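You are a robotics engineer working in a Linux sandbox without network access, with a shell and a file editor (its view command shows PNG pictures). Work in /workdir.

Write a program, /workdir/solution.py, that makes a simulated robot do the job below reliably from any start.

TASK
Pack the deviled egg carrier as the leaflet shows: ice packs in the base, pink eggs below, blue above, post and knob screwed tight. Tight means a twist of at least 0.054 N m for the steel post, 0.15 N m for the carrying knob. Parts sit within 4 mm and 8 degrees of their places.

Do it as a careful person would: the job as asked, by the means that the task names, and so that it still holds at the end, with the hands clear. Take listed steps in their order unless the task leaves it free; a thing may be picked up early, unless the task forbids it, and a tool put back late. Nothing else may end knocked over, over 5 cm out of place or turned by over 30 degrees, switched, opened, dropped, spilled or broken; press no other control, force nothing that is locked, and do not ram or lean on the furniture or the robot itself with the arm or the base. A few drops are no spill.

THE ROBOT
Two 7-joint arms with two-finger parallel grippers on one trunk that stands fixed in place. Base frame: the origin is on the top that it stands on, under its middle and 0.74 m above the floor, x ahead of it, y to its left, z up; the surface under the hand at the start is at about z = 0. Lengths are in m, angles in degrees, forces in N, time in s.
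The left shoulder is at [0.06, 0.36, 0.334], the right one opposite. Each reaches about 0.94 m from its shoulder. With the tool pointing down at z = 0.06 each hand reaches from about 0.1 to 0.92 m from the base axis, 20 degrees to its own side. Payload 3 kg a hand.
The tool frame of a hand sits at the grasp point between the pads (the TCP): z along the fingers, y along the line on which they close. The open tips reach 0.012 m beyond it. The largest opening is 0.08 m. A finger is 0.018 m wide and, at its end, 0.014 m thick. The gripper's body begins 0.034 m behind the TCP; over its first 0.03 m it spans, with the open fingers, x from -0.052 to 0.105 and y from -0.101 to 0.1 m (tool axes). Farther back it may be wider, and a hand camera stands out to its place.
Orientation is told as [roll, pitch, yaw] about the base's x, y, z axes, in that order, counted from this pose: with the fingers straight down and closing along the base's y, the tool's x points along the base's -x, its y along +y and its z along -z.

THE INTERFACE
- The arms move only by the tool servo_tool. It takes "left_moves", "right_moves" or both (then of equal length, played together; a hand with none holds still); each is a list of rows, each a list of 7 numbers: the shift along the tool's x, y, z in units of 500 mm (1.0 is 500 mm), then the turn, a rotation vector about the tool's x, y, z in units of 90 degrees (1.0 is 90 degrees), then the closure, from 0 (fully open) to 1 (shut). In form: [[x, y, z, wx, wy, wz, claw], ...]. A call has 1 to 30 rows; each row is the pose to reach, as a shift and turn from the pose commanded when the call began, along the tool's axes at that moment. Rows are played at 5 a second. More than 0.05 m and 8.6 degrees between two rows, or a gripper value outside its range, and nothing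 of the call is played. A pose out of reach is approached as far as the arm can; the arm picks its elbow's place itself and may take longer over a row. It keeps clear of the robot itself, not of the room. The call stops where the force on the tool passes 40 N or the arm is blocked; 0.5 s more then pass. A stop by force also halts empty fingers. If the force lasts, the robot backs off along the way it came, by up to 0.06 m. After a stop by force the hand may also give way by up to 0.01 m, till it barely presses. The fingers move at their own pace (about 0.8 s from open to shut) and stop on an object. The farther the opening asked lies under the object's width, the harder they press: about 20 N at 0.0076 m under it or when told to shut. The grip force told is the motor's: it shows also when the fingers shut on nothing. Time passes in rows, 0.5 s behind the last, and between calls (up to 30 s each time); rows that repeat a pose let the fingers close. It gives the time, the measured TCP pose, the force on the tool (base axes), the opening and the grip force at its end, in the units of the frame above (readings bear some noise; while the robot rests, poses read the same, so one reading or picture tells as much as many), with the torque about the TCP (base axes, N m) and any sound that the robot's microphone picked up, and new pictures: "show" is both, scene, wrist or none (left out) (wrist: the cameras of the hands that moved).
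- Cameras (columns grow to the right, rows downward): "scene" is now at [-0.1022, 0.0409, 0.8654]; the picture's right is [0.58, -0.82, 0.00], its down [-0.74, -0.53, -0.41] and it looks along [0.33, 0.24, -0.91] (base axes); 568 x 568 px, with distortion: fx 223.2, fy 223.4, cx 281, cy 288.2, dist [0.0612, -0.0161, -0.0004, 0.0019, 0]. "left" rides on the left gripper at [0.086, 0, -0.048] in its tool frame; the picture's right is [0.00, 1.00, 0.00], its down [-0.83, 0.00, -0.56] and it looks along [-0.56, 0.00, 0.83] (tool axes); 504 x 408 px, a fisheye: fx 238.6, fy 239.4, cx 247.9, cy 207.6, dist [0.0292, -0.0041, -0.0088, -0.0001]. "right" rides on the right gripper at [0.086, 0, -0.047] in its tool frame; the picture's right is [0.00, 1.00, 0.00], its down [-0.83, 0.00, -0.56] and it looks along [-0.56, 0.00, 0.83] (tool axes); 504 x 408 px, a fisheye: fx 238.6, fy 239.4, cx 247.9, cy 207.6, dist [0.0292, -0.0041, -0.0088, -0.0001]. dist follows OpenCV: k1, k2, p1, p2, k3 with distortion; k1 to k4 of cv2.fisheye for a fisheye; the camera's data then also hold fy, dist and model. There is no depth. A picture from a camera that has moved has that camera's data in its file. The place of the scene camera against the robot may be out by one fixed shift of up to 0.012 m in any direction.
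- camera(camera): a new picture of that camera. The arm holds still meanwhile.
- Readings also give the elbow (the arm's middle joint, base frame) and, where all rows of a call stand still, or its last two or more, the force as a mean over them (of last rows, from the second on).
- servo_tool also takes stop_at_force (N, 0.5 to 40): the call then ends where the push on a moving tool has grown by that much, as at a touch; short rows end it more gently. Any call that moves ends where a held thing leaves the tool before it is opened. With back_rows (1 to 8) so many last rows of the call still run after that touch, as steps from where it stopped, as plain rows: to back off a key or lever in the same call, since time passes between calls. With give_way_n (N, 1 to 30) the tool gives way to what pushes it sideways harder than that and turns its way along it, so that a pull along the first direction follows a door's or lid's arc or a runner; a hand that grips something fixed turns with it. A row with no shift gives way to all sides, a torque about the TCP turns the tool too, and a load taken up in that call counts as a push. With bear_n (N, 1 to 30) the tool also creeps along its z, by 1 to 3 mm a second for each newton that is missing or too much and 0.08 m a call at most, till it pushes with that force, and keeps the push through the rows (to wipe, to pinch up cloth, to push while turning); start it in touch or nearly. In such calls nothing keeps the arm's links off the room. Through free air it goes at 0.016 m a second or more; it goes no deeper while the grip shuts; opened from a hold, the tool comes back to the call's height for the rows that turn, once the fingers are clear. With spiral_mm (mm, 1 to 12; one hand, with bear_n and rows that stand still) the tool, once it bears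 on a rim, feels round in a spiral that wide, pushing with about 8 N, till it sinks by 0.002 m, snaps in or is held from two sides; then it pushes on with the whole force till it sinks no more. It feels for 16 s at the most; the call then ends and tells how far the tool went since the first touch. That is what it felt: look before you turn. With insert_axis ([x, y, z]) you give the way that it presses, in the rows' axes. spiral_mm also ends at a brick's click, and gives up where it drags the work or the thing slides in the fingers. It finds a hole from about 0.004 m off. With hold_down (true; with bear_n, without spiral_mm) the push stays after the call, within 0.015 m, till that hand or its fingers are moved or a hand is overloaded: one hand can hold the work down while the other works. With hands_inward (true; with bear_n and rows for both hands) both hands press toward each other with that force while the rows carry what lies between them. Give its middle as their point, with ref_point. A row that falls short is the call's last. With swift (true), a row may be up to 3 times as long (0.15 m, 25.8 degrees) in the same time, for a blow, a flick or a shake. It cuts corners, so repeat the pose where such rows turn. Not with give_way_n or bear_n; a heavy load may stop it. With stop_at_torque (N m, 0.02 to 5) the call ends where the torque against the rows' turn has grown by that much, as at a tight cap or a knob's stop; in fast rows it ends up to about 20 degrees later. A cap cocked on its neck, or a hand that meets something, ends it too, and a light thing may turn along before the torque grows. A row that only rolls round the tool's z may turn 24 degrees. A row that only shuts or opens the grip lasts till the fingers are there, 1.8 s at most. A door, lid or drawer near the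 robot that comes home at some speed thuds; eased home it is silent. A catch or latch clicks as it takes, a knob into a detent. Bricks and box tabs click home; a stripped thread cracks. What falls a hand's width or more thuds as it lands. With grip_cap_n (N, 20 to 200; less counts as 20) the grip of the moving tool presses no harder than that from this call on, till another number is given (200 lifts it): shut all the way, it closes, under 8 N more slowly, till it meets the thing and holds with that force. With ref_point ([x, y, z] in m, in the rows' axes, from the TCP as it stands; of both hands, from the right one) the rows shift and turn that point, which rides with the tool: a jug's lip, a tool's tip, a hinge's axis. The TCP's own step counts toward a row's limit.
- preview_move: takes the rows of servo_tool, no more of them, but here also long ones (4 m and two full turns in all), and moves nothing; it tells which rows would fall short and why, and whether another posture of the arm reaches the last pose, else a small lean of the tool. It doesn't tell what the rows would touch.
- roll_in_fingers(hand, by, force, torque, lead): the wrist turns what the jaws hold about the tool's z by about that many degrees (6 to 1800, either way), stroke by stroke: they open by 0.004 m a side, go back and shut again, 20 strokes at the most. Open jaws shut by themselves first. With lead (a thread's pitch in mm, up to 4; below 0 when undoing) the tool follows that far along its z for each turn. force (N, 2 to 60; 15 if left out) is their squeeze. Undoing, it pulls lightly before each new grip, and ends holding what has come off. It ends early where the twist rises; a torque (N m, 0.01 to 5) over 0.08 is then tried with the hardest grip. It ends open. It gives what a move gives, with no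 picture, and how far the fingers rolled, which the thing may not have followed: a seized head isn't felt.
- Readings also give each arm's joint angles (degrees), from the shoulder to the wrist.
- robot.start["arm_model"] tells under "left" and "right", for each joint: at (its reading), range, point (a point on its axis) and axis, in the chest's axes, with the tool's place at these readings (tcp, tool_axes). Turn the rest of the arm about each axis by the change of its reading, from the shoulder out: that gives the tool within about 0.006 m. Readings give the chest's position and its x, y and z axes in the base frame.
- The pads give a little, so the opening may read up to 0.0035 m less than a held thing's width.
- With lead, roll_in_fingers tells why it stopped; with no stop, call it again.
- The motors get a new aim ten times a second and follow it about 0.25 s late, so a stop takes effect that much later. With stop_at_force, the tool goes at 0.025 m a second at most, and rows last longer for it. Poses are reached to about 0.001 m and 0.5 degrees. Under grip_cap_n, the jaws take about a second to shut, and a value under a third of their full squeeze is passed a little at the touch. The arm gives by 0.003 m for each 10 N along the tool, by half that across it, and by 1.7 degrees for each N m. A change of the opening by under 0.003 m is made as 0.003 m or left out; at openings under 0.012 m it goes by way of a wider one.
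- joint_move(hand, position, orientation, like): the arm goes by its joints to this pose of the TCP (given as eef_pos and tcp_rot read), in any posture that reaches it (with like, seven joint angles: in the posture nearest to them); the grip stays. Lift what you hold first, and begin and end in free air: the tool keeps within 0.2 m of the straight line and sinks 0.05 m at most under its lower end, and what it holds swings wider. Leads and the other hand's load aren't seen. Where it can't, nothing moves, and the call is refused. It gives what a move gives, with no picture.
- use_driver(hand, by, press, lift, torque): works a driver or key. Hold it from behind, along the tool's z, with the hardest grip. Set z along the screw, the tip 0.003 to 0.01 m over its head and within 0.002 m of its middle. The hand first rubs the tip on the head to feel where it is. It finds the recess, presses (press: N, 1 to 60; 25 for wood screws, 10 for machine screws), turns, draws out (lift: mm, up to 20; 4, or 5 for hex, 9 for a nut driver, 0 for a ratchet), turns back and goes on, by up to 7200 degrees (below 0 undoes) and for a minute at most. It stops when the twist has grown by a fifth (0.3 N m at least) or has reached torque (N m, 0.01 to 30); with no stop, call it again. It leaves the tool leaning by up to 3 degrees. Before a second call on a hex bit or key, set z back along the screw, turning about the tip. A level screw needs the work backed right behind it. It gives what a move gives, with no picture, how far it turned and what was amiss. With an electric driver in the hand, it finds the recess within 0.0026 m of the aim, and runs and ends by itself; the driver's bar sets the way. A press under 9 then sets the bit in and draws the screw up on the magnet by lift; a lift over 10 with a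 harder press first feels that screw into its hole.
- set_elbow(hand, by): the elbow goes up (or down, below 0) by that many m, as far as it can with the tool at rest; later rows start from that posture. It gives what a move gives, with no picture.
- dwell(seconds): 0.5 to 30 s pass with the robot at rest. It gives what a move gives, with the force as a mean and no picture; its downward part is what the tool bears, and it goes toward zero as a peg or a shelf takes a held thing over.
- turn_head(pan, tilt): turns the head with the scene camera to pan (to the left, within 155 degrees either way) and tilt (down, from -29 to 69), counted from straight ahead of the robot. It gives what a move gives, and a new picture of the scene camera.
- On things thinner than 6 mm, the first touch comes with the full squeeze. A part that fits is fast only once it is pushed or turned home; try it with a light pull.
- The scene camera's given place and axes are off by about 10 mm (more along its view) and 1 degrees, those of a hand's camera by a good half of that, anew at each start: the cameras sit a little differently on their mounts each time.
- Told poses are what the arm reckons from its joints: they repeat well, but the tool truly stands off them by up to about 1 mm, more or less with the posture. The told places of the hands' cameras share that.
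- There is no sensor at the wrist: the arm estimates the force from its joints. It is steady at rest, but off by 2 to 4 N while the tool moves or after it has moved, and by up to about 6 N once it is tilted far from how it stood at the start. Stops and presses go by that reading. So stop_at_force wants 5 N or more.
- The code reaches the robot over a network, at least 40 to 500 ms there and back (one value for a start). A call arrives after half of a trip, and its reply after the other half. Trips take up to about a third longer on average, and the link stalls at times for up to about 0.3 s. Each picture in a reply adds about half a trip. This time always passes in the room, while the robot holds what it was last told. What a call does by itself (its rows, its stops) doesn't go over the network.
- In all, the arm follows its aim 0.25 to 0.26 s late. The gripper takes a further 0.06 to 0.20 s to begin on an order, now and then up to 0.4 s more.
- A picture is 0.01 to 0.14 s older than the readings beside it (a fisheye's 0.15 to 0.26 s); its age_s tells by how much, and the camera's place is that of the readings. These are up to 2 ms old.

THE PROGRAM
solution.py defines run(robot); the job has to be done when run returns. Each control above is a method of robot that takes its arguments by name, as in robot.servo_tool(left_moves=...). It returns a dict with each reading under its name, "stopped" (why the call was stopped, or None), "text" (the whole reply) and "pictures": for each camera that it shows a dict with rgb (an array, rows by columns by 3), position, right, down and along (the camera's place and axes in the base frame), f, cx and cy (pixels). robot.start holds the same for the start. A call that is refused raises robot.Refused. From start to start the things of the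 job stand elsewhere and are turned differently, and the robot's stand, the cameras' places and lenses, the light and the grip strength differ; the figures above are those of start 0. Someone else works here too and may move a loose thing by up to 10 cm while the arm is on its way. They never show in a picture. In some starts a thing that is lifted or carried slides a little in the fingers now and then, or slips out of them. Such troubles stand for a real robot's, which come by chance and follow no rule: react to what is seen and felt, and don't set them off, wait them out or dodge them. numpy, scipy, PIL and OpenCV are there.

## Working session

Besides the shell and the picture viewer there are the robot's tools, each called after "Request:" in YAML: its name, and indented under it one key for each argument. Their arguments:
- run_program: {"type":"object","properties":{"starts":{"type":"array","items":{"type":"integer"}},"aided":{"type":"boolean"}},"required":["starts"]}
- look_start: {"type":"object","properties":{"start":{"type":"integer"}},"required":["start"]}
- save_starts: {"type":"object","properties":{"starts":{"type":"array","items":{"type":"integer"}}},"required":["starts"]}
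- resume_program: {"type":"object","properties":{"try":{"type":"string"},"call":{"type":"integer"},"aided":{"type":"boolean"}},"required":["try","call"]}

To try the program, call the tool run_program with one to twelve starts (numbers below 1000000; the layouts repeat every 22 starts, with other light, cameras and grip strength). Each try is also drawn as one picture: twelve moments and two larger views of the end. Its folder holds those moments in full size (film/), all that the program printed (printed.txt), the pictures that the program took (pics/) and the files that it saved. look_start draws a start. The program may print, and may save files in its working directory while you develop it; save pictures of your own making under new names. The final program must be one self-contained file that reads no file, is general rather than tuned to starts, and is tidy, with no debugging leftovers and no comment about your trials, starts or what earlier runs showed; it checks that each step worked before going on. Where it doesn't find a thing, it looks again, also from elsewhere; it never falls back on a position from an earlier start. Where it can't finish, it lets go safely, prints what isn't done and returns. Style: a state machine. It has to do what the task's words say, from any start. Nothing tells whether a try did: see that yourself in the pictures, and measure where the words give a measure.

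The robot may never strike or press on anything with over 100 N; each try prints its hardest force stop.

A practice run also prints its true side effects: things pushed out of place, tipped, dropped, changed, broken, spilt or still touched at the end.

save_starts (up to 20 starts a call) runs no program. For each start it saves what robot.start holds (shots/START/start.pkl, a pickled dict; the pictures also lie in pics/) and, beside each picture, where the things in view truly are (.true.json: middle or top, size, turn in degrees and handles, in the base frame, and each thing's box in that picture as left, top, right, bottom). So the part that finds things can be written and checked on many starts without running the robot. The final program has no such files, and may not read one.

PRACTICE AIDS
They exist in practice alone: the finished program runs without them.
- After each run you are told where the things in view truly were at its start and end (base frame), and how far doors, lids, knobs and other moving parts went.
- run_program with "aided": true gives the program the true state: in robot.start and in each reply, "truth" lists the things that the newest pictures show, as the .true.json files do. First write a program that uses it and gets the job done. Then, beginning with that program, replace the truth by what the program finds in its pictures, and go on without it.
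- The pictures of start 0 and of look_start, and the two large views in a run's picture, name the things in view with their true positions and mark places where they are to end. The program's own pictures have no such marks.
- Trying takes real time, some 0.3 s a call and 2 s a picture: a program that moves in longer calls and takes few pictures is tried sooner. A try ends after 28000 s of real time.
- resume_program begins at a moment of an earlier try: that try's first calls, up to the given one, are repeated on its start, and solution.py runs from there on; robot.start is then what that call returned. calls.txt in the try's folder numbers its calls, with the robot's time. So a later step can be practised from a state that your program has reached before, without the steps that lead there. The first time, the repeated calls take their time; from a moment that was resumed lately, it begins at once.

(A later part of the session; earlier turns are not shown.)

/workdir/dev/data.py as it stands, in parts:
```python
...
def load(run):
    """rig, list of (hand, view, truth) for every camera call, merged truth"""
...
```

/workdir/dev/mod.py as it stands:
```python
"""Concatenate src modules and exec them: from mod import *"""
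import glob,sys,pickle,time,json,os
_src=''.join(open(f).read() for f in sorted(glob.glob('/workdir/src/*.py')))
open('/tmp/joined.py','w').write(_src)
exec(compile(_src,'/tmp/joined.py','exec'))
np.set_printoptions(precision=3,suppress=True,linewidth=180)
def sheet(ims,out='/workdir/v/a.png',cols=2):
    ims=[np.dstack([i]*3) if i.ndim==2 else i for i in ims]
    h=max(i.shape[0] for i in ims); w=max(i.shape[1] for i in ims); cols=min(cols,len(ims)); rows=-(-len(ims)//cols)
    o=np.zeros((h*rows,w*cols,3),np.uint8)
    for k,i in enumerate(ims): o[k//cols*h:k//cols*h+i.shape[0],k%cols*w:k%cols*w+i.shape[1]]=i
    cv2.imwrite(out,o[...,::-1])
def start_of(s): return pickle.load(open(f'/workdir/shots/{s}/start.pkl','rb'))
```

```bash
cd /workdir && for s in 2 13 17; do echo "== $s"; cut -c1-150 runs/044_start$s/notes.txt; done
```

```text
== 2
  46    88 s  PLAN right ice pack at [ 0.42   0.423 -0.   ] lean 15 width 0.029 cost 2.4 
  56   116 s  trouble in take: the ice pack has slipped out of the fingers
  86   166 s  PLAN left ice pack at [ 0.409  0.411 -0.   ] lean 15 width 0.029 cost 1.9 
 109   215 s     off by [ 0.2  0.3 -1.4] mm, turned -0.8, tilted 0.2 True
 109   215 s  ice pack is in place
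 109   215 s  PLAN left ice pack at [ 0.472  0.42  -0.   ] lean 10 width 0.029 cost 1.6 to [0.418 0.776]
 117   233 s  trouble in put: the left arm was stopped on its way: stopped (left hand): the held thing left the tool; the commanded pose is now the me
 117   233 s  trouble in recover: the ice pack has slipped out of the fingers
 142   271 s  PLAN left ice pack at [ 0.483  0.441 -0.   ] lean 10 width 0.029 cost 1.8 to [0.418 0.776]
 149   294 s  trouble in take: the fingers did not get down to the grip
 176   336 s  PLAN left ice pack at [ 0.443  0.483 -0.   ] lean 0 width 0.029 cost 2.7 
 194   376 s     off by [ 0.1 -0.9 -0.6] mm, turned 0.4, tilted 1.4 True
 194   376 s     off by [ 0.1 -0.9 -0.6] mm, turned 0.4, tilted 1.4 True
 194   376 s  ice pack is in place
 194   376 s  PLAN left base at [ 0.301  0.437 -0.   ] lean 20 width 0.024 cost 0.6 to [0.41 0.45]
 209   398 s  base is set down elsewhere
 209   398 s  PLAN left tray at [ 0.422  0.267 -0.   ] lean 0 width 0.020 cost 0.3 
 218   412 s  PLAN left tray at [ 0.422  0.267 -0.   ] lean 0 width 0.020 cost 0.3 
 226   425 s  PLAN left tray at [ 0.422  0.267 -0.   ] lean 0 width 0.020 cost 0.3 
 252   470 s     off by [-0.   0.3  0.4] mm, turned 0.7, tilted 0.3 True
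 252   470 s  lower tray is in place
 252   470 s  PLAN left pink egg at [0.469 0.666 0.01 ] lean 0 width 0.041 cost 0.7 
 270   498 s     off by [ 0.1 -1.  -0.8] mm, turned -0.1, tilted 0.8 True
 270   498 s     off by [ 0.1 -1.  -0.8] mm, turned -0.1, tilted 0.8 True
 270   498 s  pink egg is in place
 270   498 s  PLAN left pink egg at [ 0.522  0.769 -0.   ] lean 0 width 0.041 cost 1.2 
 288   525 s     off by [ 0.9  0.6 -0.3] mm, turned 0.2, tilted 0.7 True
 288   525 s     off by [ 0.9  0.6 -0.3] mm, turned 0.2, tilted 0.7 True
 288   525 s  pink egg is in place
 288   525 s  PLAN left pink egg at [ 0.173  0.528 -0.   ] lean 30 width 0.041 cost 2.3 
 305   551 s     off by [ 0.1  0.2 -0.8] mm, turned 1.5, tilted 0.1 True
 305   551 s     off by [ 0.1  0.2 -0.8] mm, turned 1.5, tilted 0.1 True
 305   551 s  pink egg is in place
 305   551 s  PLAN left pink egg at [ 0.161  0.439 -0.   ] lean 55 width 0.053 cost 5.2 to [0.1  0.72]
 326   580 s  pink egg is set down elsewhere
 326   580 s  PLAN left pink egg at [ 0.099  0.719 -0.   ] lean 0 width 0.041 cost 0.8 
 345   605 s     off by [-0.2  0.1 -0.3] mm, turned -1.3, tilted 1.5 True
 345   605 s     off by [-0.2  0.1 -0.3] mm, turned -1.3, tilted 1.5 True
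 345   605 s  pink egg is in place
 345   605 s  PLAN left post at [0.245 0.06  0.004] lean 0 width 0.011 cost 0.4 
 360   630 s  post is in place
 380   748 s  post is tight
 381   748 s  PLAN left tray at [ 0.262  0.259 -0.   ] lean 24 width 0.020 cost 2.9 
 405   786 s     off by [-0.3  1.4  0.2] mm, turned 0.3, tilted 0.6 True
 405   786 s  upper tray is in place
 405   786 s  PLAN left blue egg at [ 0.294  0.787 -0.   ] lean 0 width 0.041 cost 0.7 
 426   816 s     off by [-0.4  0.6 -1.5] mm, turned -0.1, tilted 2.7 True
 426   816 s     off by [-0.4  0.6 -1.5] mm, turned -0.1, tilted 2.7 True
 426   816 s  blue egg is in place
 426   816 s  PLAN left blue egg at [0.244 0.655 0.01 ] lean 0 width 0.041 cost 0.6 
 443   839 s     off by [-0.4 -0.9 -1.7] mm, turned -1.7, tilted 3.4 True
 443   839 s     off by [-0.4 -0.9 -1.7] mm, turned -1.7, tilted 3.4 True
 443   839 s  blue egg is in place
 443   839 s  PLAN left blue egg at [0.393 0.572 0.01 ] lean 30 width 0.042 cost 3.1 
 462   867 s     off by [ 0.5  0.4 -1.1] mm, turned 0.8, tilted 0.2 True
 462   867 s     off by [ 0.5  0.4 -1.1] mm, turned 0.8, tilted 0.2 True
 462   867 s  blue egg is in place
 462   867 s  PLAN left blue egg at [ 0.087  0.586 -0.   ] lean 30 width 0.054 cost 2.3 
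 481   893 s     off by [-0.4  0.6 -0.9] mm, turned 0.9, tilted 0.1 True
 481   893 s     off by [-0.4  0.6 -0.9] mm, turned 0.9, tilted 0.1 True
 481   893 s  blue egg is in place
 487   905 s  PLAN left cover at [ 0.467  0.05  -0.   ] lean 0 width 0.031 cost 0.5 
 506   940 s  cover is in place
 506   940 s  PLAN right knob at [ 0.118  0.175 -0.   ] lean 24 width 0.037 cost 1.3 to [0.325 0.105]
 525   971 s  knob is set down elsewhere
 525   971 s  PLAN left knob at [ 0.325  0.106 -0.   ] lean 0 width 0.037 cost 0.3 
 545  1005 s  knob is in place
 568  1200 s  knob is tight
 578  1217 s  the carrier is packed
== 13
  42    82 s  PLAN right ice pack at [ 0.377  0.12  -0.   ] lean 0 width 0.029 cost 0.5 
  62   126 s     off by [ 0.4 -1.2 -0.2] mm, turned 0.2, tilted 0.8 True
  62   126 s     off by [ 0.4 -1.2 -0.2] mm, turned 0.2, tilted 0.8 True
  62   126 s  ice pack is in place
  62   126 s  PLAN right ice pack at [ 0.468  0.112 -0.   ] lean 10 width 0.029 cost 1.6 to [0.463 0.124]
  77   147 s  ice pack is set down elsewhere
  77   147 s  PLAN right ice pack at [ 0.445  0.106 -0.   ] lean 0 width 0.029 cost 0.6 
  95   174 s     off by [-4.1 -0.8 -0.8] mm, turned -1.3, tilted 3.8 True
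  95   174 s     off by [-4.1 -0.8 -0.8] mm, turned -1.3, tilted 3.8 True
  95   174 s  ice pack is in place
  95   174 s  PLAN right blue egg at [0.422 0.25  0.007] lean 12 width 0.054 cost 2.3 to [0.145 0.   ]
 113   200 s  blue egg is set down elsewhere
 113   200 s  PLAN right base at [ 0.249  0.138 -0.   ] lean 0 width 0.024 cost 0.3 to [0.34 0.13]
 128   221 s  base is set down elsewhere
 128   221 s  PLAN right tray at [ 0.272 -0.074  0.   ] lean 0 width 0.020 cost 0.2 
 136   234 s  PLAN right tray at [ 0.272 -0.074  0.   ] lean 0 width 0.020 cost 0.2 
 143   243 s  PLAN right tray at [ 0.272 -0.074  0.   ] lean 0 width 0.020 cost 0.2 
 167   286 s     off by [ 0.6 -0.1  0.8] mm, turned 0.6, tilted 0.1 True
 167   286 s  lower tray is in place
 167   286 s  PLAN left pink egg at [ 0.423  0.448 -0.   ] lean 15 width 0.041 cost 1.9 
 187   319 s     off by [ 0.2 -0.9 -0.2] mm, turned 0.7, tilted 0.1 True
 187   319 s     off by [ 0.2 -0.9 -0.2] mm, turned 0.7, tilted 0.1 True
 187   319 s  pink egg is in place
 187   319 s  PLAN left pink egg at [ 0.339  0.477 -0.   ] lean 15 width 0.054 cost 2.1 
 204   345 s     off by [ 0.4 -0.1 -0.2] mm, turned 1.4, tilted 0.7 True
 204   345 s     off by [ 0.4 -0.1 -0.2] mm, turned 1.4, tilted 0.7 True
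 204   345 s  pink egg is in place
 204   345 s  PLAN left pink egg at [ 0.258  0.478 -0.   ] lean 15 width 0.041 cost 3.3 
 214   365 s  trouble in put: the left arm finds no free way
 223   379 s  PLAN left pink egg at [ 0.258  0.478 -0.   ] lean 15 width 0.041 cost 4.4 
 245   417 s     off by [ 0.5 -0.1 -0.4] mm, turned 0.7, tilted 0.3 True
 245   417 s     off by [ 0.5 -0.1 -0.4] mm, turned 0.7, tilted 0.3 True
 245   417 s  pink egg is in place
 245   417 s  PLAN left blue egg at [0.28  0.399 0.009] lean 30 width 0.042 cost 3.3 to [0.475 0.51 ]
 263   450 s  blue egg is set down elsewhere
 263   450 s  PLAN left pink egg at [ 0.169  0.418 -0.   ] lean 55 width 0.045 cost 6.8 to [0.385 0.525]
 282   478 s  pink egg is set down elsewhere
 282   478 s  PLAN left pink egg at [ 0.386  0.525 -0.   ] lean 0 width 0.041 cost 1.7 
 299   505 s     off by [ 1.   0.2 -0.2] mm, turned 0.5, tilted 0.5 True
 299   505 s     off by [ 1.   0.2 -0.2] mm, turned 0.5, tilted 0.5 True
 299   505 s  pink egg is in place
 299   505 s  PLAN left post at [ 0.152 -0.129  0.004] lean 0 width 0.011 cost 0.9 
 314   529 s  post is in place
 336   650 s  post is tight
 337   650 s  PLAN right tray at [ 0.425 -0.053 -0.   ] lean 12 width 0.020 cost 1.5 
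 359   686 s     off by [ 0.7 -0.2  0.4] mm, turned 0.1, tilted 0.7 True
 359   686 s  upper tray is in place
 359   686 s  PLAN left blue egg at [0.534 0.439 0.   ] lean 0 width 0.041 cost 1.9 
 379   722 s     off by [ 0.7 -0.3 -1.1] mm, turned -0.8, tilted 1.4 True
 379   722 s     off by [ 0.7 -0.3 -1.1] mm, turned -0.8, tilted 1.4 True
 379   722 s  blue egg is in place
 379   722 s  PLAN left blue egg at [ 0.474  0.509 -0.   ] lean 0 width 0.041 cost 0.9 
 395   747 s     off by [ 0.3 -0.5 -0.9] mm, turned 0.3, tilted 0.3 True
 395   747 s     off by [ 0.3 -0.5 -0.9] mm, turned 0.3, tilted 0.3 True
 395   747 s  blue egg is in place
 395   747 s  PLAN left blue egg at [ 0.144 -0.001 -0.   ] lean 30 width 0.041 cost 1.7 
 411   769 s  trouble in take: the blue egg has slipped out of the fingers
 441   817 s  PLAN right blue egg at [ 0.145 -0.     0.   ] lean 15 width 0.041 cost 3.0 
 460   854 s     off by [-0.2  0.6 -1.4] mm, turned 1.5, tilted 1.4 True
 460   854 s     off by [-0.2  0.6 -1.4] mm, turned 1.5, tilted 1.4 True
 460   854 s  blue egg is in place
 460   854 s  PLAN right blue egg at [ 0.104  0.198 -0.   ] lean 30 width 0.053 cost 3.5 
 479   882 s     off by [-0.1 -0.4 -0.8] mm, turned -0.3, tilted 0.7 True
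 479   882 s     off by [-0.1 -0.4 -0.8] mm, turned -0.3, tilted 0.7 True
 479   882 s  blue egg is in place
 483   892 s  PLAN right cover at [ 0.406 -0.271 -0.   ] lean 0 width 0.031 cost 0.3 
 486   896 s  trouble in take: the cover is not where it was
 518   954 s  PLAN right cover at [ 0.447 -0.301 -0.   ] lean 0 width 0.031 cost 0.4 
 546   999 s  cover is in place
 546   999 s  PLAN right knob at [ 0.568 -0.196 -0.   ] lean 0 width 0.037 cost 0.2 
 564  1028 s  knob is in place
 587  1230 s  knob is tight
 596  1247 s  the carrier is packed
== 17
  43    80 s  PLAN right ice pack at [ 0.357  0.095 -0.   ] lean 0 width 0.029 cost 2.2 
  65   127 s     off by [-0.1 -1.2 -0.2] mm, turned -0.1, tilted 0.3 True
  65   127 s     off by [-0.1 -1.2 -0.2] mm, turned -0.1, tilted 0.3 True
  65   127 s  ice pack is in place
  65   127 s  PLAN right ice pack at [ 0.427  0.087 -0.   ] lean 10 width 0.029 cost 1.6 to [0.433 0.071]
  81   148 s  ice pack is set down elsewhere
  81   148 s  PLAN right ice pack at [ 0.415  0.09  -0.   ] lean 0 width 0.029 cost 0.8 
  99   173 s     off by [-0.1 -0.7 -0.9] mm, turned 0.2, tilted 1.7 True
  99   173 s     off by [-0.1 -0.7 -0.9] mm, turned 0.2, tilted 1.7 True
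  99   173 s  ice pack is in place
  99   173 s  PLAN right blue egg at [ 0.118  0.13  -0.   ] lean 15 width 0.053 cost 2.3 to [0.43  0.135]
 114   195 s  trouble in take: the blue egg has slipped out of the fingers
 146   246 s  PLAN right blue egg at [ 0.118  0.131 -0.   ] lean 0 width 0.042 cost 2.7 to [0.43  0.135]
 164   280 s  blue egg is set down elsewhere
 164   280 s  PLAN left blue egg at [ 0.121  0.052 -0.   ] lean 15 width 0.041 cost 2.6 to [0.43 0.06]
 186   316 s  blue egg is set down elsewhere
 186   316 s  PLAN left tray at [ 0.216 -0.074  0.   ] lean 12 width 0.020 cost 0.3 
 197   335 s  PLAN left tray at [ 0.216 -0.074  0.   ] lean 12 width 0.020 cost 0.3 
 205   346 s  PLAN left tray at [ 0.216 -0.074  0.   ] lean 12 width 0.020 cost 0.3 
 231   391 s     off by [ 0.3 -0.2  0.5] mm, turned 1.2, tilted 0.0 True
 231   391 s  lower tray is in place
 231   391 s  PLAN right pink egg at [0.396 0.214 0.009] lean 0 width 0.041 cost 0.6 
 253   427 s     off by [-0.5 -0.3 -0.2] mm, turned 2.0, tilted 0.9 True
 253   427 s     off by [-0.5 -0.3 -0.2] mm, turned 2.0, tilted 0.9 True
 253   427 s  pink egg is in place
 253   427 s  PLAN right pink egg at [0.297 0.224 0.009] lean 15 width 0.041 cost 0.9 
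 271   451 s     off by [ 0.3 -0.  -0. ] mm, turned 0.8, tilted 0.4 True
 271   451 s     off by [ 0.3 -0.  -0. ] mm, turned 0.8, tilted 0.4 True
 271   451 s  pink egg is in place
 271   451 s  PLAN left pink egg at [0.348 0.428 0.   ] lean 15 width 0.041 cost 2.0 
 293   484 s     off by [ 0.2 -0.1 -0.4] mm, turned -1.6, tilted 0.2 True
 293   484 s     off by [ 0.2 -0.1 -0.4] mm, turned -1.6, tilted 0.2 True
 293   484 s  pink egg is in place
 293   484 s  PLAN right pink egg at [0.059 0.217 0.   ] lean 45 width 0.051 cost 6.9 to [ 0.175 -0.09 ]
 315   540 s  pink egg is set down elsewhere
 315   540 s  PLAN right pink egg at [ 0.174 -0.089 -0.   ] lean 15 width 0.041 cost 1.0 
 333   562 s     off by [ 0.6 -0.1 -0.3] mm, turned -0.1, tilted 0.5 True
 333   562 s     off by [ 0.6 -0.1 -0.3] mm, turned -0.1, tilted 0.5 True
 333   562 s  pink egg is in place
 333   562 s  PLAN right post at [ 0.236 -0.246  0.004] lean 30 width 0.011 cost 1.2 
 348   586 s  post is in place
 368   704 s  post is tight
 369   704 s  PLAN right tray at [ 0.38  -0.072  0.   ] lean 12 width 0.020 cost 1.4 
 392   739 s     off by [ 0.3 -0.   0.1] mm, turned 0.7, tilted 0.7 True
 392   739 s  upper tray is in place
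 392   739 s  PLAN right blue egg at [ 0.431  0.136 -0.   ] lean 0 width 0.041 cost 1.3 
 409   765 s     off by [-0.6  0.2 -1.5] mm, turned -1.1, tilted 1.4 True
 409   765 s     off by [-0.6  0.2 -1.5] mm, turned -1.1, tilted 1.4 True
 409   765 s  blue egg is in place
 409   765 s  PLAN right blue egg at [ 0.43  0.06 -0.  ] lean 15 width 0.041 cost 1.2 
 429   790 s     off by [ 1.1  0.3 -1.1] mm, turned -0.0, tilted 1.0 True
 429   790 s     off by [ 1.1  0.3 -1.1] mm, turned -0.0, tilted 1.0 True
 429   790 s  blue egg is in place
 429   790 s  PLAN left blue egg at [0.488 0.335 0.   ] lean 15 width 0.042 cost 2.8 
 451   822 s     off by [ 0.2  0.2 -1.1] mm, turned 1.9, tilted 0.5 True
 451   822 s     off by [ 0.2  0.2 -1.1] mm, turned 1.9, tilted 0.5 True
 451   822 s  blue egg is in place
 451   822 s  PLAN left blue egg at [0.398 0.351 0.008] lean 10 width 0.054 cost 3.5 
 467   842 s  trouble in take: the blue egg has slipped out of the fingers
 496   883 s  PLAN left blue egg at [0.4   0.352 0.007] lean 11 width 0.053 cost 5.0 
 517   920 s     off by [-0.3  0.6 -1.5] mm, turned 0.2, tilted 0.3 True
 517   920 s     off by [-0.3  0.6 -1.5] mm, turned 0.2, tilted 0.3 True
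 517   920 s  blue egg is in place
 524   935 s  PLAN right cover at [ 0.391 -0.3   -0.   ] lean 0 width 0.031 cost 0.4 
 541   967 s  cover is in place
 541   967 s  PLAN left knob at [ 0.103 -0.135 -0.   ] lean 24 width 0.037 cost 1.3 to [ 0.31 -0.09]
 561   997 s  knob is set down elsewhere
 561   997 s  PLAN right knob at [ 0.311 -0.09   0.   ] lean 0 width 0.037 cost 0.3 
 581  1028 s  knob is in place
 604  1228 s  knob is tight
 612  1244 s  the carrier is packed
```

```bash
cd /workdir && cat dev/calls.py dev/resume.py dev/stats.py dev/yaws.py dev/pics.py; cat > dev/rolls.py <<'EOF'
import sys, glob, pickle, numpy as np
for run in sorted(glob.glob(sys.argv[1])):
    log = pickle.load(open(run + '/log.pkl', 'rb'))
    print('==', run)
    for i, (name, k, r) in enumerate(log):
        if name == 'roll_in_fingers' and isinstance(r, dict):
            h = k['hand']
            print(i, h, 'torque', k['torque'], 'rolled', r['fingers rolled'], 'z', r[h + '_eef_pos'][2], str(r['stopped'])[:150])
        if name == 'servo_tool' and k.get('bear_n') == 8 and isinstance(r, dict):
            h = 'left' if 'left_moves' in k else 'right'
            print(i, '   extra: moment', r[h + '_moment'], 'force', r[h + '_ft_force'], 'z', r[h + '_eef_pos'][2], r['stopped'], r.get('sound'))
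EOF
python3 dev/rolls.py 'runs/044_*'
```

```text
import sys; sys.path.insert(0,'/workdir/dev')
from mod import *
def rundir(a): return sorted(glob.glob(f'/workdir/runs/*{a}'))[-1]
def getlog(a): return pickle.load(open(rundir(a)+'/log.pkl','rb'))
def show(log,a,b):
    h='left'
    for i in range(a,min(b+1,len(log))):
        n,k,r=log[i]
        if isinstance(r,str): print(i,n,'REFUSED',r[:200]); continue
        if n=='camera': print(i,'cam'); continue
        h=k.get('hand') or (k.get('camera') if k.get('camera') in HANDS else None) or ('left' if 'left_moves' in k else 'right' if 'right_moves' in k else h)
        ex=''
        if n=='servo_tool': m=k[h+'_moves']; ex=f"{len(m)}r {np.round(np.array(m[-1][:3])*500).astype(int).tolist()} w{(1-m[-1][6])*80:.0f} "+' '.join(f'{x[:4]}{y}' for x,y in k.items() if 'moves' not in x)
        g=lambda key:r[h+'_'+key]
        print(i,f"{r['time']:.0f}",n[:5],h[0],ex,'p',np.round(np.array(g('eef_pos'))*1000,1).tolist(),g('tcp_rot'),'F',g('ft_force'),f"w{g('gripper_width')*1000:.1f} g{g('grip_force')}",(r['stopped'] or '')[:70] if r.get('stopped') else '',[x[:80] for x in r['text'].split('\n') if not x.startswith(('left','right','chest','head','time','taken','hardest','stops so','stopped')) and x.strip()] or '')
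if __name__=='__main__': show(getlog(sys.argv[1]),int(sys.argv[2]),int(sys.argv[3]))
"""resume.py RUN TIME [STOP_AT] [probe file]: builds a solution that goes on from the last choose at or before that sim time."""
import sys,pickle,glob,os
d=sorted(glob.glob(f'/workdir/runs/*{sys.argv[1]}'))[-1]
t,s=[m for m in pickle.load(open(d+'/dev.pkl','rb'))['marks'] if m[0]<=float(sys.argv[2])+1][-1]
call=min((abs(float(l.split()[1])-t),-int(l.split()[0])) for l in open(d+'/calls.txt'))
os.system('/workdir/build.sh >/dev/null')
with open('/workdir/solution.py','a') as f:
    f.write(f'\nRESUME = {s!r}\n')
    if len(sys.argv)>3: f.write(f'STOP_AT = {sys.argv[3]}\n')
    if len(sys.argv)>4: f.write(open(sys.argv[4]).read())
print('try',os.path.basename(d),'call',-call[1],'time',t,'stack',len(s['stack']))
"""stats.py RUNS : error statistics of the logged close fits against the truth (fit axes; x is signed toward the camera)"""
import sys; sys.path.insert(0,'/workdir/dev')
from fits import *
import collections
G=collections.defaultdict(list)
for d in sorted(sum((glob.glob(f'/workdir/runs/{p}') for p in sys.argv[1].split(',')),[])):
    R=Run(os.path.basename(d))
    for f in R.fits:
        if not f['views'] or f['views'][0] is None or f['state'] in ('survey',): continue
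        i=f['views'][-1]; kind=KIND[f['kind']]; t=truth_of(R.log,i,kind,f['guess'])
        if t is None or np.linalg.norm(np.array(t['centre'])-(f['guess']@(0,0,height(kind)/2,1))[:3])>.02: continue
        pic=next(iter(R.log[i][2]['pictures'].values())); s=np.sign((np.linalg.inv(f['guess'])@np.r_[pic['position'],1])[:2]); sg=np.r_[s,1,1]
        e,g=err(kind,f['out'],t),err(kind,f['guess'],t)
        G[(f['state'][:12],f['kind'].split()[-1],len(f['views'])>1,f['step'] if kind in (BASE,TRAY) and f['state']!='take' and f['step'] in (9,14,15,16) else 0)].append((d[-7:],i,None if e is None else e[:4]*sg,g[:4]*sg))
f3=lambda a:' '.join('%5.1f'%x for x in a)
for k,L in sorted(G.items()):
    if len(sys.argv)>2 and not any(w in k[1] for w in sys.argv[2].split(',')): continue
    E=np.array([e for *_,e,g in L if e is not None]).reshape(-1,4); Gs=np.array([g for *_,g in L])
    print(f'{k[0]:12s} {k[1]:5s}{"*" if k[2] else " "}{k[3]:2d} n{len(E):3d}/{len(L):3d}',*(('mean',f3(E.mean(0)),'sd',f3(E.std(0)),'max',f3(np.abs(E).max(0))) if len(E) else ()),'| guess rms',f3(np.sqrt((Gs**2).mean(0))))
    if len(sys.argv)>3 and sys.argv[3] in k[0]:
        for d,i,e,g in L: print('     ',d,i,'None' if e is None else f3(e),'|',f3(g))
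"""yaws.py RUN a b: true poses of the carrier's parts at each picture, against the base"""
import sys; sys.path.insert(0,'/workdir/dev')
from fits import *
log=getlog(sys.argv[1]); last=None
for i in range(int(sys.argv[2]),min(int(sys.argv[3])+1,len(log))):
    n,k,r=log[i]
    if n!='camera' or isinstance(r,str): continue
    T=r.get('truth') or []; b=[t for t in T if 'base' in t['name']]
    if b: last=b[0]
    if not last: continue
    b=last; R=pose(yaw=b['yaw'])[:2,:2].T
    s=f"base {np.round(np.array(b['centre'][:2])*1000).astype(int).tolist()} {b['yaw']} | "+' '.join(f"{t['name'].split()[-1]}({','.join('%d'%round(x) for x in R@(np.array(t['centre'])-b['centre'])[:2]*1000)},{t['centre'][2]*1000:.0f},y{wrapped(t['yaw']-b['yaw'],180):.0f},t{t['tilt']})" for t in T if any(w in t['name'] for w in sys.argv[4].split(',')) and np.hypot(*(np.array(t['centre'])-b['centre'])[:2])<.15)
    print(i,s)
"""pics.py RUN:call[,call] ... : the pictures of camera calls as a sheet"""
import sys; sys.path.insert(0,'/workdir/dev')
from fits import *
out=[]
for a in sys.argv[1:]:
    run,cs=a.split(':'); log=getlog(run)
    lo,hi=map(int,cs.split('-')) if '-' in cs else (None,None)
    for i in (range(lo,hi+1) if lo is not None else map(int,cs.split(','))):
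        if log[i][0]=='camera':
            im=np.array(next(iter(log[i][2]['pictures'].values()))['rgb']).copy(); cv2.putText(im,f'{run} c{i}',(3,14),0,.5,(255,255,0)); out.append(im)
sheet(out,cols=3)
== runs/044_start0
301 left torque 0.1 rolled 720.0 z 0.1205 None
304 left torque 0.1 rolled 360.0 z 0.1184 the twist at the wrist rose to the torque asked for
307 left torque 0.1 rolled 2.0 z 0.1179 the twist at the wrist rose to the torque asked for
311    extra: moment [-0.27, 0.04, 0.11] force [-2.4, -1.0, 5.6] z 0.1168 None None
476 left torque 0.2 rolled 720.0 z 0.157 None
479 left torque 0.2 rolled 720.0 z 0.1544 None
482 left torque 0.2 rolled 642.0 z 0.1511 the twist at the wrist rose to the torque asked for
485 left torque 0.2 rolled 2.0 z 0.1507 the twist at the wrist rose to the torque asked for
489    extra: moment [0.03, 0.1, 0.69] force [-2.5, -1.5, 6.3] z 0.1488 None None
== runs/044_start1
255 right torque 0.1 rolled 720.0 z 0.1221 None
258 right torque 0.1 rolled 426.0 z 0.1205 the twist at the wrist rose to the torque asked for
261 right torque 0.1 rolled 2.0 z 0.1202 the twist at the wrist rose to the torque asked for
265    extra: moment [-0.04, 0.09, 0.01] force [1.6, 2.0, 5.7] z 0.12 None None
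451 left torque 0.2 rolled 720.0 z 0.1565 None
454 left torque 0.2 rolled 720.0 z 0.1532 None
457 left torque 0.2 rolled 650.0 z 0.151 the twist at the wrist rose to the torque asked for
460 left torque 0.2 rolled 1.0 z 0.1507 the twist at the wrist rose to the torque asked for
464    extra: moment [0.08, -0.2, 0.54] force [-3.9, 2.2, 6.2] z 0.1506 None None
== runs/044_start13
323 right torque 0.1 rolled 720.0 z 0.12 None
326 right torque 0.1 rolled 415.0 z 0.1179 the twist at the wrist rose to the torque asked for
329 right torque 0.1 rolled 2.0 z 0.1174 the twist at the wrist rose to the torque asked for
333    extra: moment [-0.06, -0.04, -0.01] force [0.5, 2.0, 5.3] z 0.1171 None None
571 right torque 0.2 rolled 720.0 z 0.1567 None
574 right torque 0.2 rolled 720.0 z 0.1541 None
577 right torque 0.2 rolled 642.0 z 0.151 the twist at the wrist rose to the torque asked for
580 right torque 0.2 rolled 2.0 z 0.1507 the twist at the wrist rose to the torque asked for
584    extra: moment [0.02, 0.12, 0.5] force [-1.6, -4.3, 7.9] z 0.1505 None None
== runs/044_start17
355 right torque 0.1 rolled 720.0 z 0.1203 None
358 right torque 0.1 rolled 349.0 z 0.1187 the twist at the wrist rose to the torque asked for
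361 right torque 0.1 rolled 2.0 z 0.1185 the twist at the wrist rose to the torque asked for
365    extra: moment [0.25, 0.09, 0.25] force [-0.4, -4.1, 9.7] z 0.1181 None None
588 right torque 0.2 rolled 720.0 z 0.1576 None
591 right torque 0.2 rolled 720.0 z 0.1556 None
594 right torque 0.2 rolled 642.0 z 0.1524 the twist at the wrist rose to the torque asked for
597 right torque 0.2 rolled 1.0 z 0.1521 the twist at the wrist rose to the torque asked for
601    extra: moment [0.06, -0.16, 0.63] force [-0.1, -3.9, 8.2] z 0.152 None None
== runs/044_start18
301 right torque 0.1 rolled 720.0 z 0.1193 None
304 right torque 0.1 rolled 441.0 z 0.1167 the twist at the wrist rose to the torque asked for
307 right torque 0.1 rolled 2.0 z 0.1163 the twist at the wrist rose to the torque asked for
311    extra: moment [-0.18, 0.08, 0.13] force [2.8, 1.8, 7.4] z 0.1158 None None
467 left torque 0.2 rolled 720.0 z 0.1573 None
470 left torque 0.2 rolled 720.0 z 0.1544 None
473 left torque 0.2 rolled 642.0 z 0.1516 the twist at the wrist rose to the torque asked for
476 left torque 0.2 rolled 2.0 z 0.1511 the twist at the wrist rose to the torque asked for
480    extra: moment [0.11, -0.13, 0.54] force [-4.0, 0.8, 7.4] z 0.1511 None None
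== runs/044_start2
367 left torque 0.1 rolled 720.0 z 0.1207 None
370 left torque 0.1 rolled 348.0 z 0.1179 the twist at the wrist rose to the torque asked for
373 left torque 0.1 rolled 1.0 z 0.1174 the twist at the wrist rose to the torque asked for
377    extra: moment [-0.23, 0.15, 0.09] force [0.0, -0.8, 7.1] z 0.1165 None None
552 left torque 0.2 rolled 720.0 z 0.1574 None
555 left torque 0.2 rolled 720.0 z 0.1542 None
558 left torque 0.2 rolled 642.0 z 0.1509 the twist at the wrist rose to the torque asked for
561 left torque 0.2 rolled 1.0 z 0.1507 the twist at the wrist rose to the torque asked for
565    extra: moment [-0.2, 0.23, 0.45] force [-0.8, -2.0, 8.9] z 0.1505 None None
== runs/044_start20
280 left torque 0.1 rolled 720.0 z 0.1197 None
283 left torque 0.1 rolled 350.0 z 0.1179 the twist at the wrist rose to the torque asked for
286 left torque 0.1 rolled 2.0 z 0.1174 the twist at the wrist rose to the torque asked for
290    extra: moment [0.0, 0.12, 0.09] force [-1.7, -2.3, 7.5] z 0.117 None None
475 left torque 0.2 rolled 720.0 z 0.1575 None
478 left torque 0.2 rolled 720.0 z 0.1557 None
481 left torque 0.2 rolled 672.0 z 0.1536 the twist at the wrist rose to the torque asked for
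484 left torque 0.2 rolled 0.0 z 0.1533 the twist at the wrist rose to the torque asked for
488    extra: moment [0.05, 0.43, 0.75] force [-0.8, -3.9, 10.0] z 0.1532 None None
== runs/044_start3
273 left torque 0.1 rolled 720.0 z 0.1207 None
276 left torque 0.1 rolled 349.0 z 0.1185 the twist at the wrist rose to the torque asked for
279 left torque 0.1 rolled 2.0 z 0.118 the twist at the wrist rose to the torque asked for
283    extra: moment [-0.05, -0.19, 0.22] force [-3.2, -0.6, 6.0] z 0.1174 None None
455 left torque 0.2 rolled 720.0 z 0.1559 None
458 left torque 0.2 rolled 720.0 z 0.1532 None
461 left torque 0.2 rolled 642.0 z 0.15 the twist at the wrist rose to the torque asked for
464 left torque 0.2 rolled 2.0 z 0.1496 the twist at the wrist rose to the torque asked for
468    extra: moment [-0.29, -0.09, 0.53] force [-7.0, -3.8, 11.5] z 0.1495 None None
== runs/044_start5
309 right torque 0.1 rolled 720.0 z 0.1197 None
312 right torque 0.1 rolled 414.0 z 0.1167 the twist at the wrist rose to the torque asked for
315 right torque 0.1 rolled 2.0 z 0.1161 the twist at the wrist rose to the torque asked for
319    extra: moment [-0.08, -0.33, -0.08] force [-0.1, 1.1, 5.5] z 0.1156 None None
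485 left torque 0.2 rolled 720.0 z 0.1567 None
488 left torque 0.2 rolled 720.0 z 0.154 None
491 left torque 0.2 rolled 642.0 z 0.1508 the twist at the wrist rose to the torque asked for
494 left torque 0.2 rolled 2.0 z 0.1503 the twist at the wrist rose to the torque asked for
498    extra: moment [-0.06, -0.07, 0.57] force [-3.4, 1.4, 7.8] z 0.1499 None None
== runs/044_start8
276 right torque 0.1 rolled 720.0 z 0.1208 None
279 right torque 0.1 rolled 380.0 z 0.1195 the twist at the wrist rose to the torque asked for
282 right torque 0.1 rolled 18.0 z 0.1196 the twist at the wrist rose to the torque asked for
286    extra: moment [0.1, -0.16, 0.3] force [-2.4, -0.3, 7.0] z 0.1192 None None
438 left torque 0.2 rolled 720.0 z 0.1578 None
441 left torque 0.2 rolled 720.0 z 0.1545 None
444 left torque 0.2 rolled 642.0 z 0.1514 the twist at the wrist rose to the torque asked for
447 left torque 0.2 rolled 2.0 z 0.151 the twist at the wrist rose to the torque asked for
451    extra: moment [0.12, 0.2, 0.41] force [-3.3, -1.1, 9.4] z 0.1509 None None
```

```bash
cd /workdir && cat > dev/events.py <<'EOF'
"""events.py RUNGLOB: sounds, stops and slips in the logs"""
import sys, glob, pickle, re, os, numpy as np
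for run in sorted(sum((glob.glob('/workdir/runs/' + p) for p in sys.argv[1].split(',')), [])):
    if not os.path.exists(run + '/log.pkl'): continue
    log = pickle.load(open(run + '/log.pkl', 'rb'))
    for i, (name, k, r) in enumerate(log):
        if isinstance(r, str): print(run[-12:], i, 'REFUSED', r[:100]); continue
        if not i: continue
        h = k.get('hand') or ('left' if 'left_moves' in k else 'right')
        odd = [x[:110] for x in r['text'].split('\n') if re.search('sound|thud|crack|click|heard', x)]
        if 'left the tool' in (r.get('stopped') or ''): odd.append('LEFT w%.1f g%.1f' % (r[h + '_gripper_width'] * 1000, r[h + '_grip_force']))
        if odd: print(run[-12:], i, name[:5], 'z', r[h + '_eef_pos'][2], odd)
EOF
python3 dev/events.py '044_*' | cut -c1-200 | head -70
```

```text
s/044_start0 170 servo z 0.0297 ['LEFT w32.3 g7.2']
s/044_start0 215 servo z 0.029 ['LEFT w32.3 g7.7']
s/044_start0 248 servo z 0.0191 ['LEFT w37.8 g0.7']
s/044_start0 346 servo z 0.0199 ['LEFT w32.5 g7.4']
s/044_start0 364 servo z 0.0263 ['LEFT w38.2 g0.8']
s/044_start0 401 servo z 0.0297 ['LEFT w50.0 g0.5']
s/044_start1 197 servo z 0.0198 ['LEFT w37.4 g1.2']
s/044_start1 220 servo z 0.0292 ['LEFT w50.4 g1.1']
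s/044_start1 318 servo z 0.0287 ['LEFT w50.5 g0.7']
s/044_start1 338 servo z 0.0203 ['LEFT w37.0 g1.8']
s/044_start1 359 servo z 0.0292 ['LEFT w50.7 g1.2']
/044_start13 101 servo z 0.021 ['LEFT w50.5 g1.1']
/044_start13 193 servo z 0.0233 ['LEFT w50.5 g0.8']
/044_start13 212 servo z 0.0196 ['LEFT w38.0 g0.8']
/044_start13 235 servo z 0.026 ['LEFT w38.3 g0.4']
/044_start13 251 servo z 0.0287 ['LEFT w36.5 g3.5']
/044_start13 271 servo z 0.0229 ['LEFT w40.6 g1.5']
/044_start13 288 servo z 0.0198 ['LEFT w37.4 g0.5']
/044_start13 368 servo z 0.0193 ['LEFT w36.8 g1.9']
/044_start13 402 servo z 0.0197 ['LEFT w35.4 g2.0']
/044_start17 105 servo z 0.0198 ['LEFT w50.4 g1.0']
/044_start17 154 servo z 0.0267 ['LEFT w39.1 g0.6']
/044_start17 243 servo z 0.0362 ['LEFT w38.0 g1.0']
/044_start17 304 servo z 0.0201 ['LEFT w46.9 g2.0']
/044_start17 416 servo z 0.0209 ['LEFT w35.7 g3.0']
/044_start17 438 servo z 0.0196 ['LEFT w32.2 g10.1']
/044_start17 458 servo z 0.0219 ['LEFT w48.3 g2.1']
/044_start18 165 servo z 0.029 ['LEFT w37.9 g0.6']
/044_start18 201 servo z 0.0292 ['LEFT w35.2 g2.4']
/044_start18 266 servo z 0.0259 ['LEFT w50.8 g0.5']
/044_start18 365 servo z 0.026 ['LEFT w38.1 g0.5']
/044_start18 385 servo z 0.029 ['LEFT w35.2 g3.0']
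/044_start18 404 servo z 0.0207 ['LEFT w36.9 g1.2']
s/044_start2 56 servo z 0.0625 ['LEFT w0.0 g13.2']
s/044_start2 117 joint z 0.0684 ['LEFT w0.0 g18.4']
s/044_start2 258 servo z 0.0293 ['LEFT w31.8 g8.5']
s/044_start2 294 servo z 0.0199 ['LEFT w38.1 g1.1']
s/044_start2 334 servo z 0.0227 ['LEFT w37.4 g1.6']
s/044_start2 417 servo z 0.0257 ['LEFT w37.8 g1.0']
s/044_start2 451 servo z 0.0326 ['LEFT w38.1 g1.2']
s/044_start2 471 servo z 0.0265 ['LEFT w50.8 g0.7']
/044_start20 174 servo z 0.0297 ['LEFT w37.3 g1.9']
/044_start20 192 servo z 0.0225 ['LEFT w37.5 g1.3']
/044_start20 209 servo z 0.0227 ['LEFT w37.8 g1.6']
/044_start20 228 servo z 0.0229 ['LEFT w48.9 g1.3']
/044_start20 345 servo z 0.0201 ['LEFT w33.5 g2.8']
/044_start20 361 servo z 0.0196 ['LEFT w38.1 g0.9']
/044_start20 397 servo z 0.0295 ['LEFT w37.0 g1.2']
s/044_start3 88 REFUSED it found no way there; nothing moved
s/044_start3 90 REFUSED it found no way there; nothing moved
s/044_start3 109 servo z 0.0211 ['LEFT w49.7 g0.9']
s/044_start3 186 servo z 0.0196 ['LEFT w37.0 g1.2']
s/044_start3 220 servo z 0.0225 ['LEFT w50.6 g1.1']
s/044_start3 238 servo z 0.02 ['LEFT w38.9 g1.6']
s/044_start3 354 servo z 0.0195 ['LEFT w37.5 g1.2']
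s/044_start3 372 servo z 0.0299 ['LEFT w37.7 g1.3']
s/044_start3 392 servo z 0.0275 ['LEFT w38.2 g1.0']
s/044_start3 436 REFUSED it found no way there; nothing moved
s/044_start5 145 servo z 0.03 ['LEFT w35.6 g2.6']
s/044_start5 211 servo z 0.0199 ['LEFT w38.0 g1.1']
s/044_start5 228 servo z 0.0229 ['LEFT w50.2 g0.8']
s/044_start5 277 servo z 0.0199 ['LEFT w50.6 g0.5']
s/044_start5 353 servo z 0.0295 ['LEFT w36.9 g1.5']
s/044_start5 394 servo z 0.0294 ['LEFT w38.0 g1.0']
s/044_start5 417 servo z 0.0359 ['LEFT w50.6 g1.0']
s/044_start8 100 servo z 0.0295 ['LEFT w37.2 g1.1']
s/044_start8 178 servo z 0.0301 ['LEFT w36.9 g1.6']
s/044_start8 196 servo z 0.0201 ['LEFT w49.4 g1.5']
s/044_start8 213 servo z 0.0206 ['LEFT w32.0 g10.6']
s/044_start8 238 servo z 0.0233 ['LEFT w39.0 g0.1']
```

```bash
cd /workdir && python3 dev/calls.py 044_start2 108 118 | cut -c1-220; python3 dev/calls.py 044_start2 143 150 | cut -c1-220;  python3 dev/calls.py 044_start13 204 216 | cut -c1-220
```

```text
108 215 joint l  p [159.9, 584.1, 201.7] [0.0, -25.1, -45.4] F [0.8, -0.2, -0.8] w69.6 g0.1  
109 cam
110 219 servo l 1r [0, 0, 0] w41  p [160.0, 584.0, 201.5] [-0.1, -25.1, -45.4] F [0.6, -0.2, -0.8] w41.6 g0.0  
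111 225 joint l  p [457.6, 394.1, 95.4] [-10.1, 0.0, 88.9] F [-0.2, 0.2, 0.5] w41.6 g0.0  
112 cam
113 226 joint l  p [465.5, 396.1, 56.0] [-10.1, 0.0, 88.9] F [0.1, 0.0, 1.5] w41.6 g0.0  
114 229 servo l 5r [0, 0, 35] w41 stop7.0 p [471.1, 395.1, 21.6] [-10.1, 0.0, 88.9] F [1.5, 0.2, 0.3] w41.6 g0.0  
115 230 servo l 1r [0, 0, 0] w0  p [471.2, 395.2, 21.6] [-10.1, 0.0, 88.6] F [1.9, -0.2, 0.5] w30.8 g23.2  
116 232 servo l 5r [0, -7, -39] w0  p [470.7, 395.0, 61.9] [-10.1, 0.0, 88.6] F [0.7, 0.1, -0.6] w30.8 g23.3  
117 233 joint l  p [478.2, 448.1, 68.4] [-10.1, -0.1, 95.2] F [0.3, -1.0, 0.3] w0.0 g18.4 stopped (left hand): the held thing left the tool; the commanded pose  
118 236 joint l  p [281.9, 692.1, 314.1] [0.1, 32.0, 0.3] F [2.9, -0.9, 2.5] w0.0 g17.5  
143 284 joint r  p [419.9, -499.8, 600.1] [-0.1, -0.2, -0.1] F [0.1, -1.0, -1.8] w0.0 g13.5  
144 286 servo l 1r [0, 0, 0] w41  p [420.3, 329.7, 600.0] [-0.1, -0.1, 0.0] F [1.5, 0.7, 0.4] w40.9 g0.0  
145 290 joint l  p [462.3, 420.4, 95.5] [9.9, 0.1, -107.3] F [-0.5, -0.7, 1.0] w40.9 g0.0  
146 cam
147 291 joint l  p [469.0, 420.5, 56.3] [10.1, -0.1, -106.2] F [0.8, -0.5, 0.4] w40.9 g0.0  
148 293 servo l 5r [0, 0, 35] w41 stop7.0 p [471.8, 420.4, 38.4] [10.0, -0.1, -106.2] F [0.2, -0.8, 0.2] w40.9 g0.1 stopped in row 2 (left hand): the force on the tool changed by as much 
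149 294 servo l 4r [-1, 0, 17] w41 stop7.0 p [471.9, 420.4, 38.4] [10.0, -0.1, -106.2] F [-0.1, -1.0, -0.1] w40.9 g0.2 stopped in row 1 (left hand): the force on the tool changed by as much 
150 295 servo l 1r [0, 0, 0] w51  p [471.3, 419.7, 39.3] [9.9, -0.1, -106.2] F [1.0, -0.3, 1.8] w50.8 g0.1  
204 cam
205 349 servo l 1r [0, 0, 0] w54  p [395.4, 167.4, 128.6] [-0.1, 14.8, -1.2] F [-1.6, -0.2, -1.2] w53.4 g0.0  
206 352 joint l  p [339.1, 140.1, 130.7] [-11.1, 28.0, -7.9] F [-1.9, -0.9, 1.3] w53.4 g0.0  
207 354 joint l  p [452.7, 332.6, 121.6] [-5.6, 19.8, 0.0] F [-2.0, 0.6, -0.8] w53.4 g0.1  
208 356 joint l  p [276.4, 483.2, 92.0] [0.0, 15.0, 16.2] F [-1.3, 0.4, 0.7] w53.4 g0.0  
209 cam
210 358 joint l  p [266.3, 481.1, 53.5] [0.0, 15.1, 16.3] F [-1.2, 0.7, -0.5] w53.4 g0.0  
211 360 servo l 5r [0, 0, 35] w54 stop7.0 p [258.6, 477.9, 19.6] [0.1, 15.1, 16.3] F [-1.2, -1.1, 1.0] w53.4 g0.0  
212 362 servo l 1r [0, 0, 0] w38  p [258.6, 478.0, 19.6] [0.1, 15.1, 16.3] F [-1.4, -0.9, 0.8] w38.0 g0.8 stopped in row 1 (left hand): the held thing left the tool; the comman 
213 363 dwell l  p [258.6, 478.0, 19.6] [0.1, 15.1, 16.3] F [-1.4, -0.9, 1.0] w38.0 g1.2  
214 365 servo l 5r [10, 0, -39] w38  p [258.7, 478.2, 59.5] [0.1, 15.1, 16.3] F [0.7, -1.4, -0.9] w38.0 g1.5  
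215 367 joint l  p [395.0, 328.3, 135.8] [-8.0, 6.3, -18.4] F [-0.8, 0.4, -2.3] w38.0 g1.0  
216 368 joint l  p [257.7, 478.6, 60.3] [0.0, 14.7, 16.1] F [-1.6, -1.1, -0.2] w38.0 g1.9  
```

```bash
cd /workdir && python3 dev/calls.py 044_start0 168 176 | cut -c1-200; python3 dev/calls.py 044_start8 211 219 | cut -c1-200;  python3 dev/calls.py 044_start17 436 443 | cut -c1-200; python3 - <<'EOF'
import pickle
log=pickle.load(open('/workdir/runs/044_start8/log.pkl','rb'))
print(log[213][1]); print(log[213][2]['text'])
for i in (210,212,218,219,220,221,222):
    if log[i][0]=='camera':
        print(i,[t for t in log[i][2]['truth'] if 'pink' in t['name']][:4])
EOF
grep -n -i "dent" /workdir/dev/*.py /workdir/*.md /workdir/*.txt 2>/dev/null | head
```

```text
168 302 joint l  p [297.3, 646.8, 64.4] [-0.2, 0.0, 95.3] F [-0.2, 0.6, 1.7] w54.1 g0.1  
169 304 servo l 5r [1, 0, 35] w54 stop7.0 p [297.7, 645.6, 29.7] [-0.1, 0.0, 95.5] F [-1.7, 0.7, 0.6] w54.1 g0.0  
170 306 servo l 1r [0, 0, 0] w38  p [297.7, 645.5, 29.7] [-0.1, 0.0, 96.0] F [-2.0, 0.9, 0.6] w32.3 g7.2 stopped in row 1 (left hand): the held thing left the tool; the comman 
171 308 dwell l  p [297.6, 645.5, 29.7] [-0.1, 0.0, 96.0] F [-2.1, 0.9, 0.7] w38.6 g0.9  
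172 309 servo l 4r [0, 0, -40] w38  p [297.4, 645.7, 69.2] [-0.1, 0.0, 96.0] F [1.6, 0.3, -2.0] w38.4 g0.0  
173 310 dwell l  p [297.5, 645.6, 69.0] [0.0, 0.0, 96.0] F [1.6, 0.0, -2.4] w38.4 g0.0  
174 311 dwell l  p [297.5, 645.7, 69.0] [0.0, 0.0, 96.0] F [1.5, 0.2, -2.1] w38.4 g0.0  
175 312 dwell l  p [297.5, 645.7, 69.0] [0.0, 0.0, 96.0] F [1.6, 0.1, -2.1] w38.4 g0.0  
176 314 dwell l  p [297.5, 645.6, 69.0] [0.0, 0.0, 96.0] F [1.7, 0.3, -2.4] w38.4 g0.1  
211 342 joint l  p [557.1, 417.8, 53.7] [0.0, 15.0, 90.3] F [0.9, -1.0, 0.7] w55.4 g0.0  
212 344 servo l 5r [0, 0, 35] w55 stop7.0 p [557.9, 408.9, 20.4] [0.0, 15.0, 90.3] F [0.4, 1.3, 0.2] w55.4 g0.1  
213 345 servo l 1r [0, 0, 0] w39  p [558.0, 409.0, 20.6] [-0.1, 15.0, 90.3] F [0.3, 1.3, 0.3] w32.0 g10.6 stopped in row 1 (left hand): the held thing left the tool; the comman 
214 346 dwell l  p [557.9, 409.0, 20.5] [-0.1, 15.0, 90.3] F [0.3, 1.2, 0.2] w39.0 g0.3  
215 348 dwell l  p [558.0, 409.0, 20.5] [-0.1, 15.0, 90.3] F [0.3, 1.3, 0.2] w39.0 g0.3  
216 349 dwell l  p [558.0, 409.0, 20.5] [-0.1, 15.0, 90.3] F [0.4, 1.2, 0.2] w39.0 g0.4  
217 350 servo l 4r [10, 0, -39] w39  p [557.5, 409.5, 60.2] [0.0, 14.9, 90.3] F [-0.3, 0.6, -0.8] w39.0 g0.3  
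218 351 dwell l  p [557.6, 409.5, 60.1] [-0.1, 15.0, 90.3] F [-0.5, 0.7, -0.9] w39.0 g0.2  
219 352 dwell l  p [557.6, 409.5, 60.1] [-0.1, 15.0, 90.3] F [-0.3, 0.6, -0.8] w39.0 g0.1  
436 801 joint l  p [485.8, 343.1, 54.1] [-0.1, 15.0, 101.9] F [0.0, -0.4, -0.5] w55.4 g0.2  
437 804 servo l 5r [0, 0, 35] w55 stop7.0 p [487.5, 334.7, 19.5] [0.0, 15.1, 101.5] F [-0.6, 0.4, 0.4] w55.4 g0.1  
438 805 servo l 1r [0, 0, 0] w39  p [487.4, 334.7, 19.6] [0.0, 15.1, 101.5] F [-0.6, 0.5, 0.6] w32.2 g10.1 stopped in row 1 (left hand): the held thing left the tool; the comman 
439 806 dwell l  p [487.5, 334.7, 19.5] [0.0, 15.0, 101.5] F [-0.6, 0.4, 0.4] w39.1 g0.7  
440 808 servo l 4r [10, 0, -39] w39  p [487.2, 334.9, 59.2] [0.0, 15.0, 101.4] F [-0.3, -0.8, 0.9] w39.1 g0.6  
441 809 joint l  p [437.0, 335.3, 99.3] [-0.1, 15.1, 101.5] F [1.7, 0.7, -1.2] w39.1 g0.6  
442 812 joint l  p [211.7, 5.0, 160.9] [0.2, 15.2, -76.5] F [-0.1, 0.4, -0.2] w39.1 g0.7  
443 813 joint l  p [212.3, 55.1, 141.1] [0.2, 15.1, -76.4] F [0.5, -1.3, 0.7] w39.1 g0.5  
{'left_moves': [[0.0, -2.220446049250313e-16, -2.7755575615628914e-17, 2.349570861959894e-20, -3.4425753776888934e-17, 0.0, 0.5128624832382411]]}
time: 345.4
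left_eef_pos: [0.558, 0.409, 0.0206]
left_tcp_rot: [-0.1, 15.0, 90.3]
left_ft_force: [0.3, 1.3, 0.3]
left_mean force: [0.48, 1.29, 0.33]
left_moment: [-0.1, 0.06, 0.1]
left_gripper_width: 0.032
left_grip_force: 10.6
left_joint angles: [31.0, 36.9, -36.4, 127.9, 63.9, 40.6, 33.8]
left_elbow: [0.293, 0.277, 0.5469]
right_eef_pos: [0.4197, -0.4999, 0.6002]
right_tcp_rot: [-0.1, -0.1, 0.1]
right_ft_force: [0.1, -0.5, -0.8]
right_mean force: [0.1, -0.45, -0.76]
right_moment: [0.01, 0.13, 0.1]
right_gripper_width: 0.0481
right_grip_force: 0.1
right_joint angles: [-20.2, -26.0, -0.7, 105.2, -0.4, 100.6, -21.0]
right_elbow: [-0.001, -0.3391, 0.654]
left joints allow a turn about the tool's z of: [330.0, -90.0]
chest position: [-0.0002, 0.0001, 0.3341]
chest axes: [[1.0, 0.0, 0.0], [0.0, 1.0, 0.0], [0.0, 0.0, 1.0]]
head pan, tilt: [1.9, 65.8]
stopped in row 1 (left hand): the held thing left the tool; the commanded pose is now the measured one
210 [{'name': 'pink deviled egg', 'centre': [0.399, 0.187, 0.047], 'size': [0.054, 0.041, 0.031], 'yaw': 89.0, 'tilt': 0, 'foot_top_z': [0.031, 0.062]}, {'name': 'pink deviled egg', 'centre': [0.052, 0.224, 0.016], 'size': [0.054, 0.041, 0.031], 'yaw': -32.0, 'tilt': 0, 'foot_top_z': [0.0, 0.031]}, {'name': 'pink deviled egg', 'centre': [0.327, 0.188, 0.047], 'size': [0.054, 0.041, 0.031], 'yaw': -90.0, 'tilt': 0, 'foot_top_z': [0.031, 0.062]}, {'name': 'pink deviled egg', 'centre': [0.557, 0.409, 0.016], 'size': [0.054, 0.041, 0.031], 'yaw': 106.0, 'tilt': 0, 'foot_top_z': [0.0, 0.031]}]
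```

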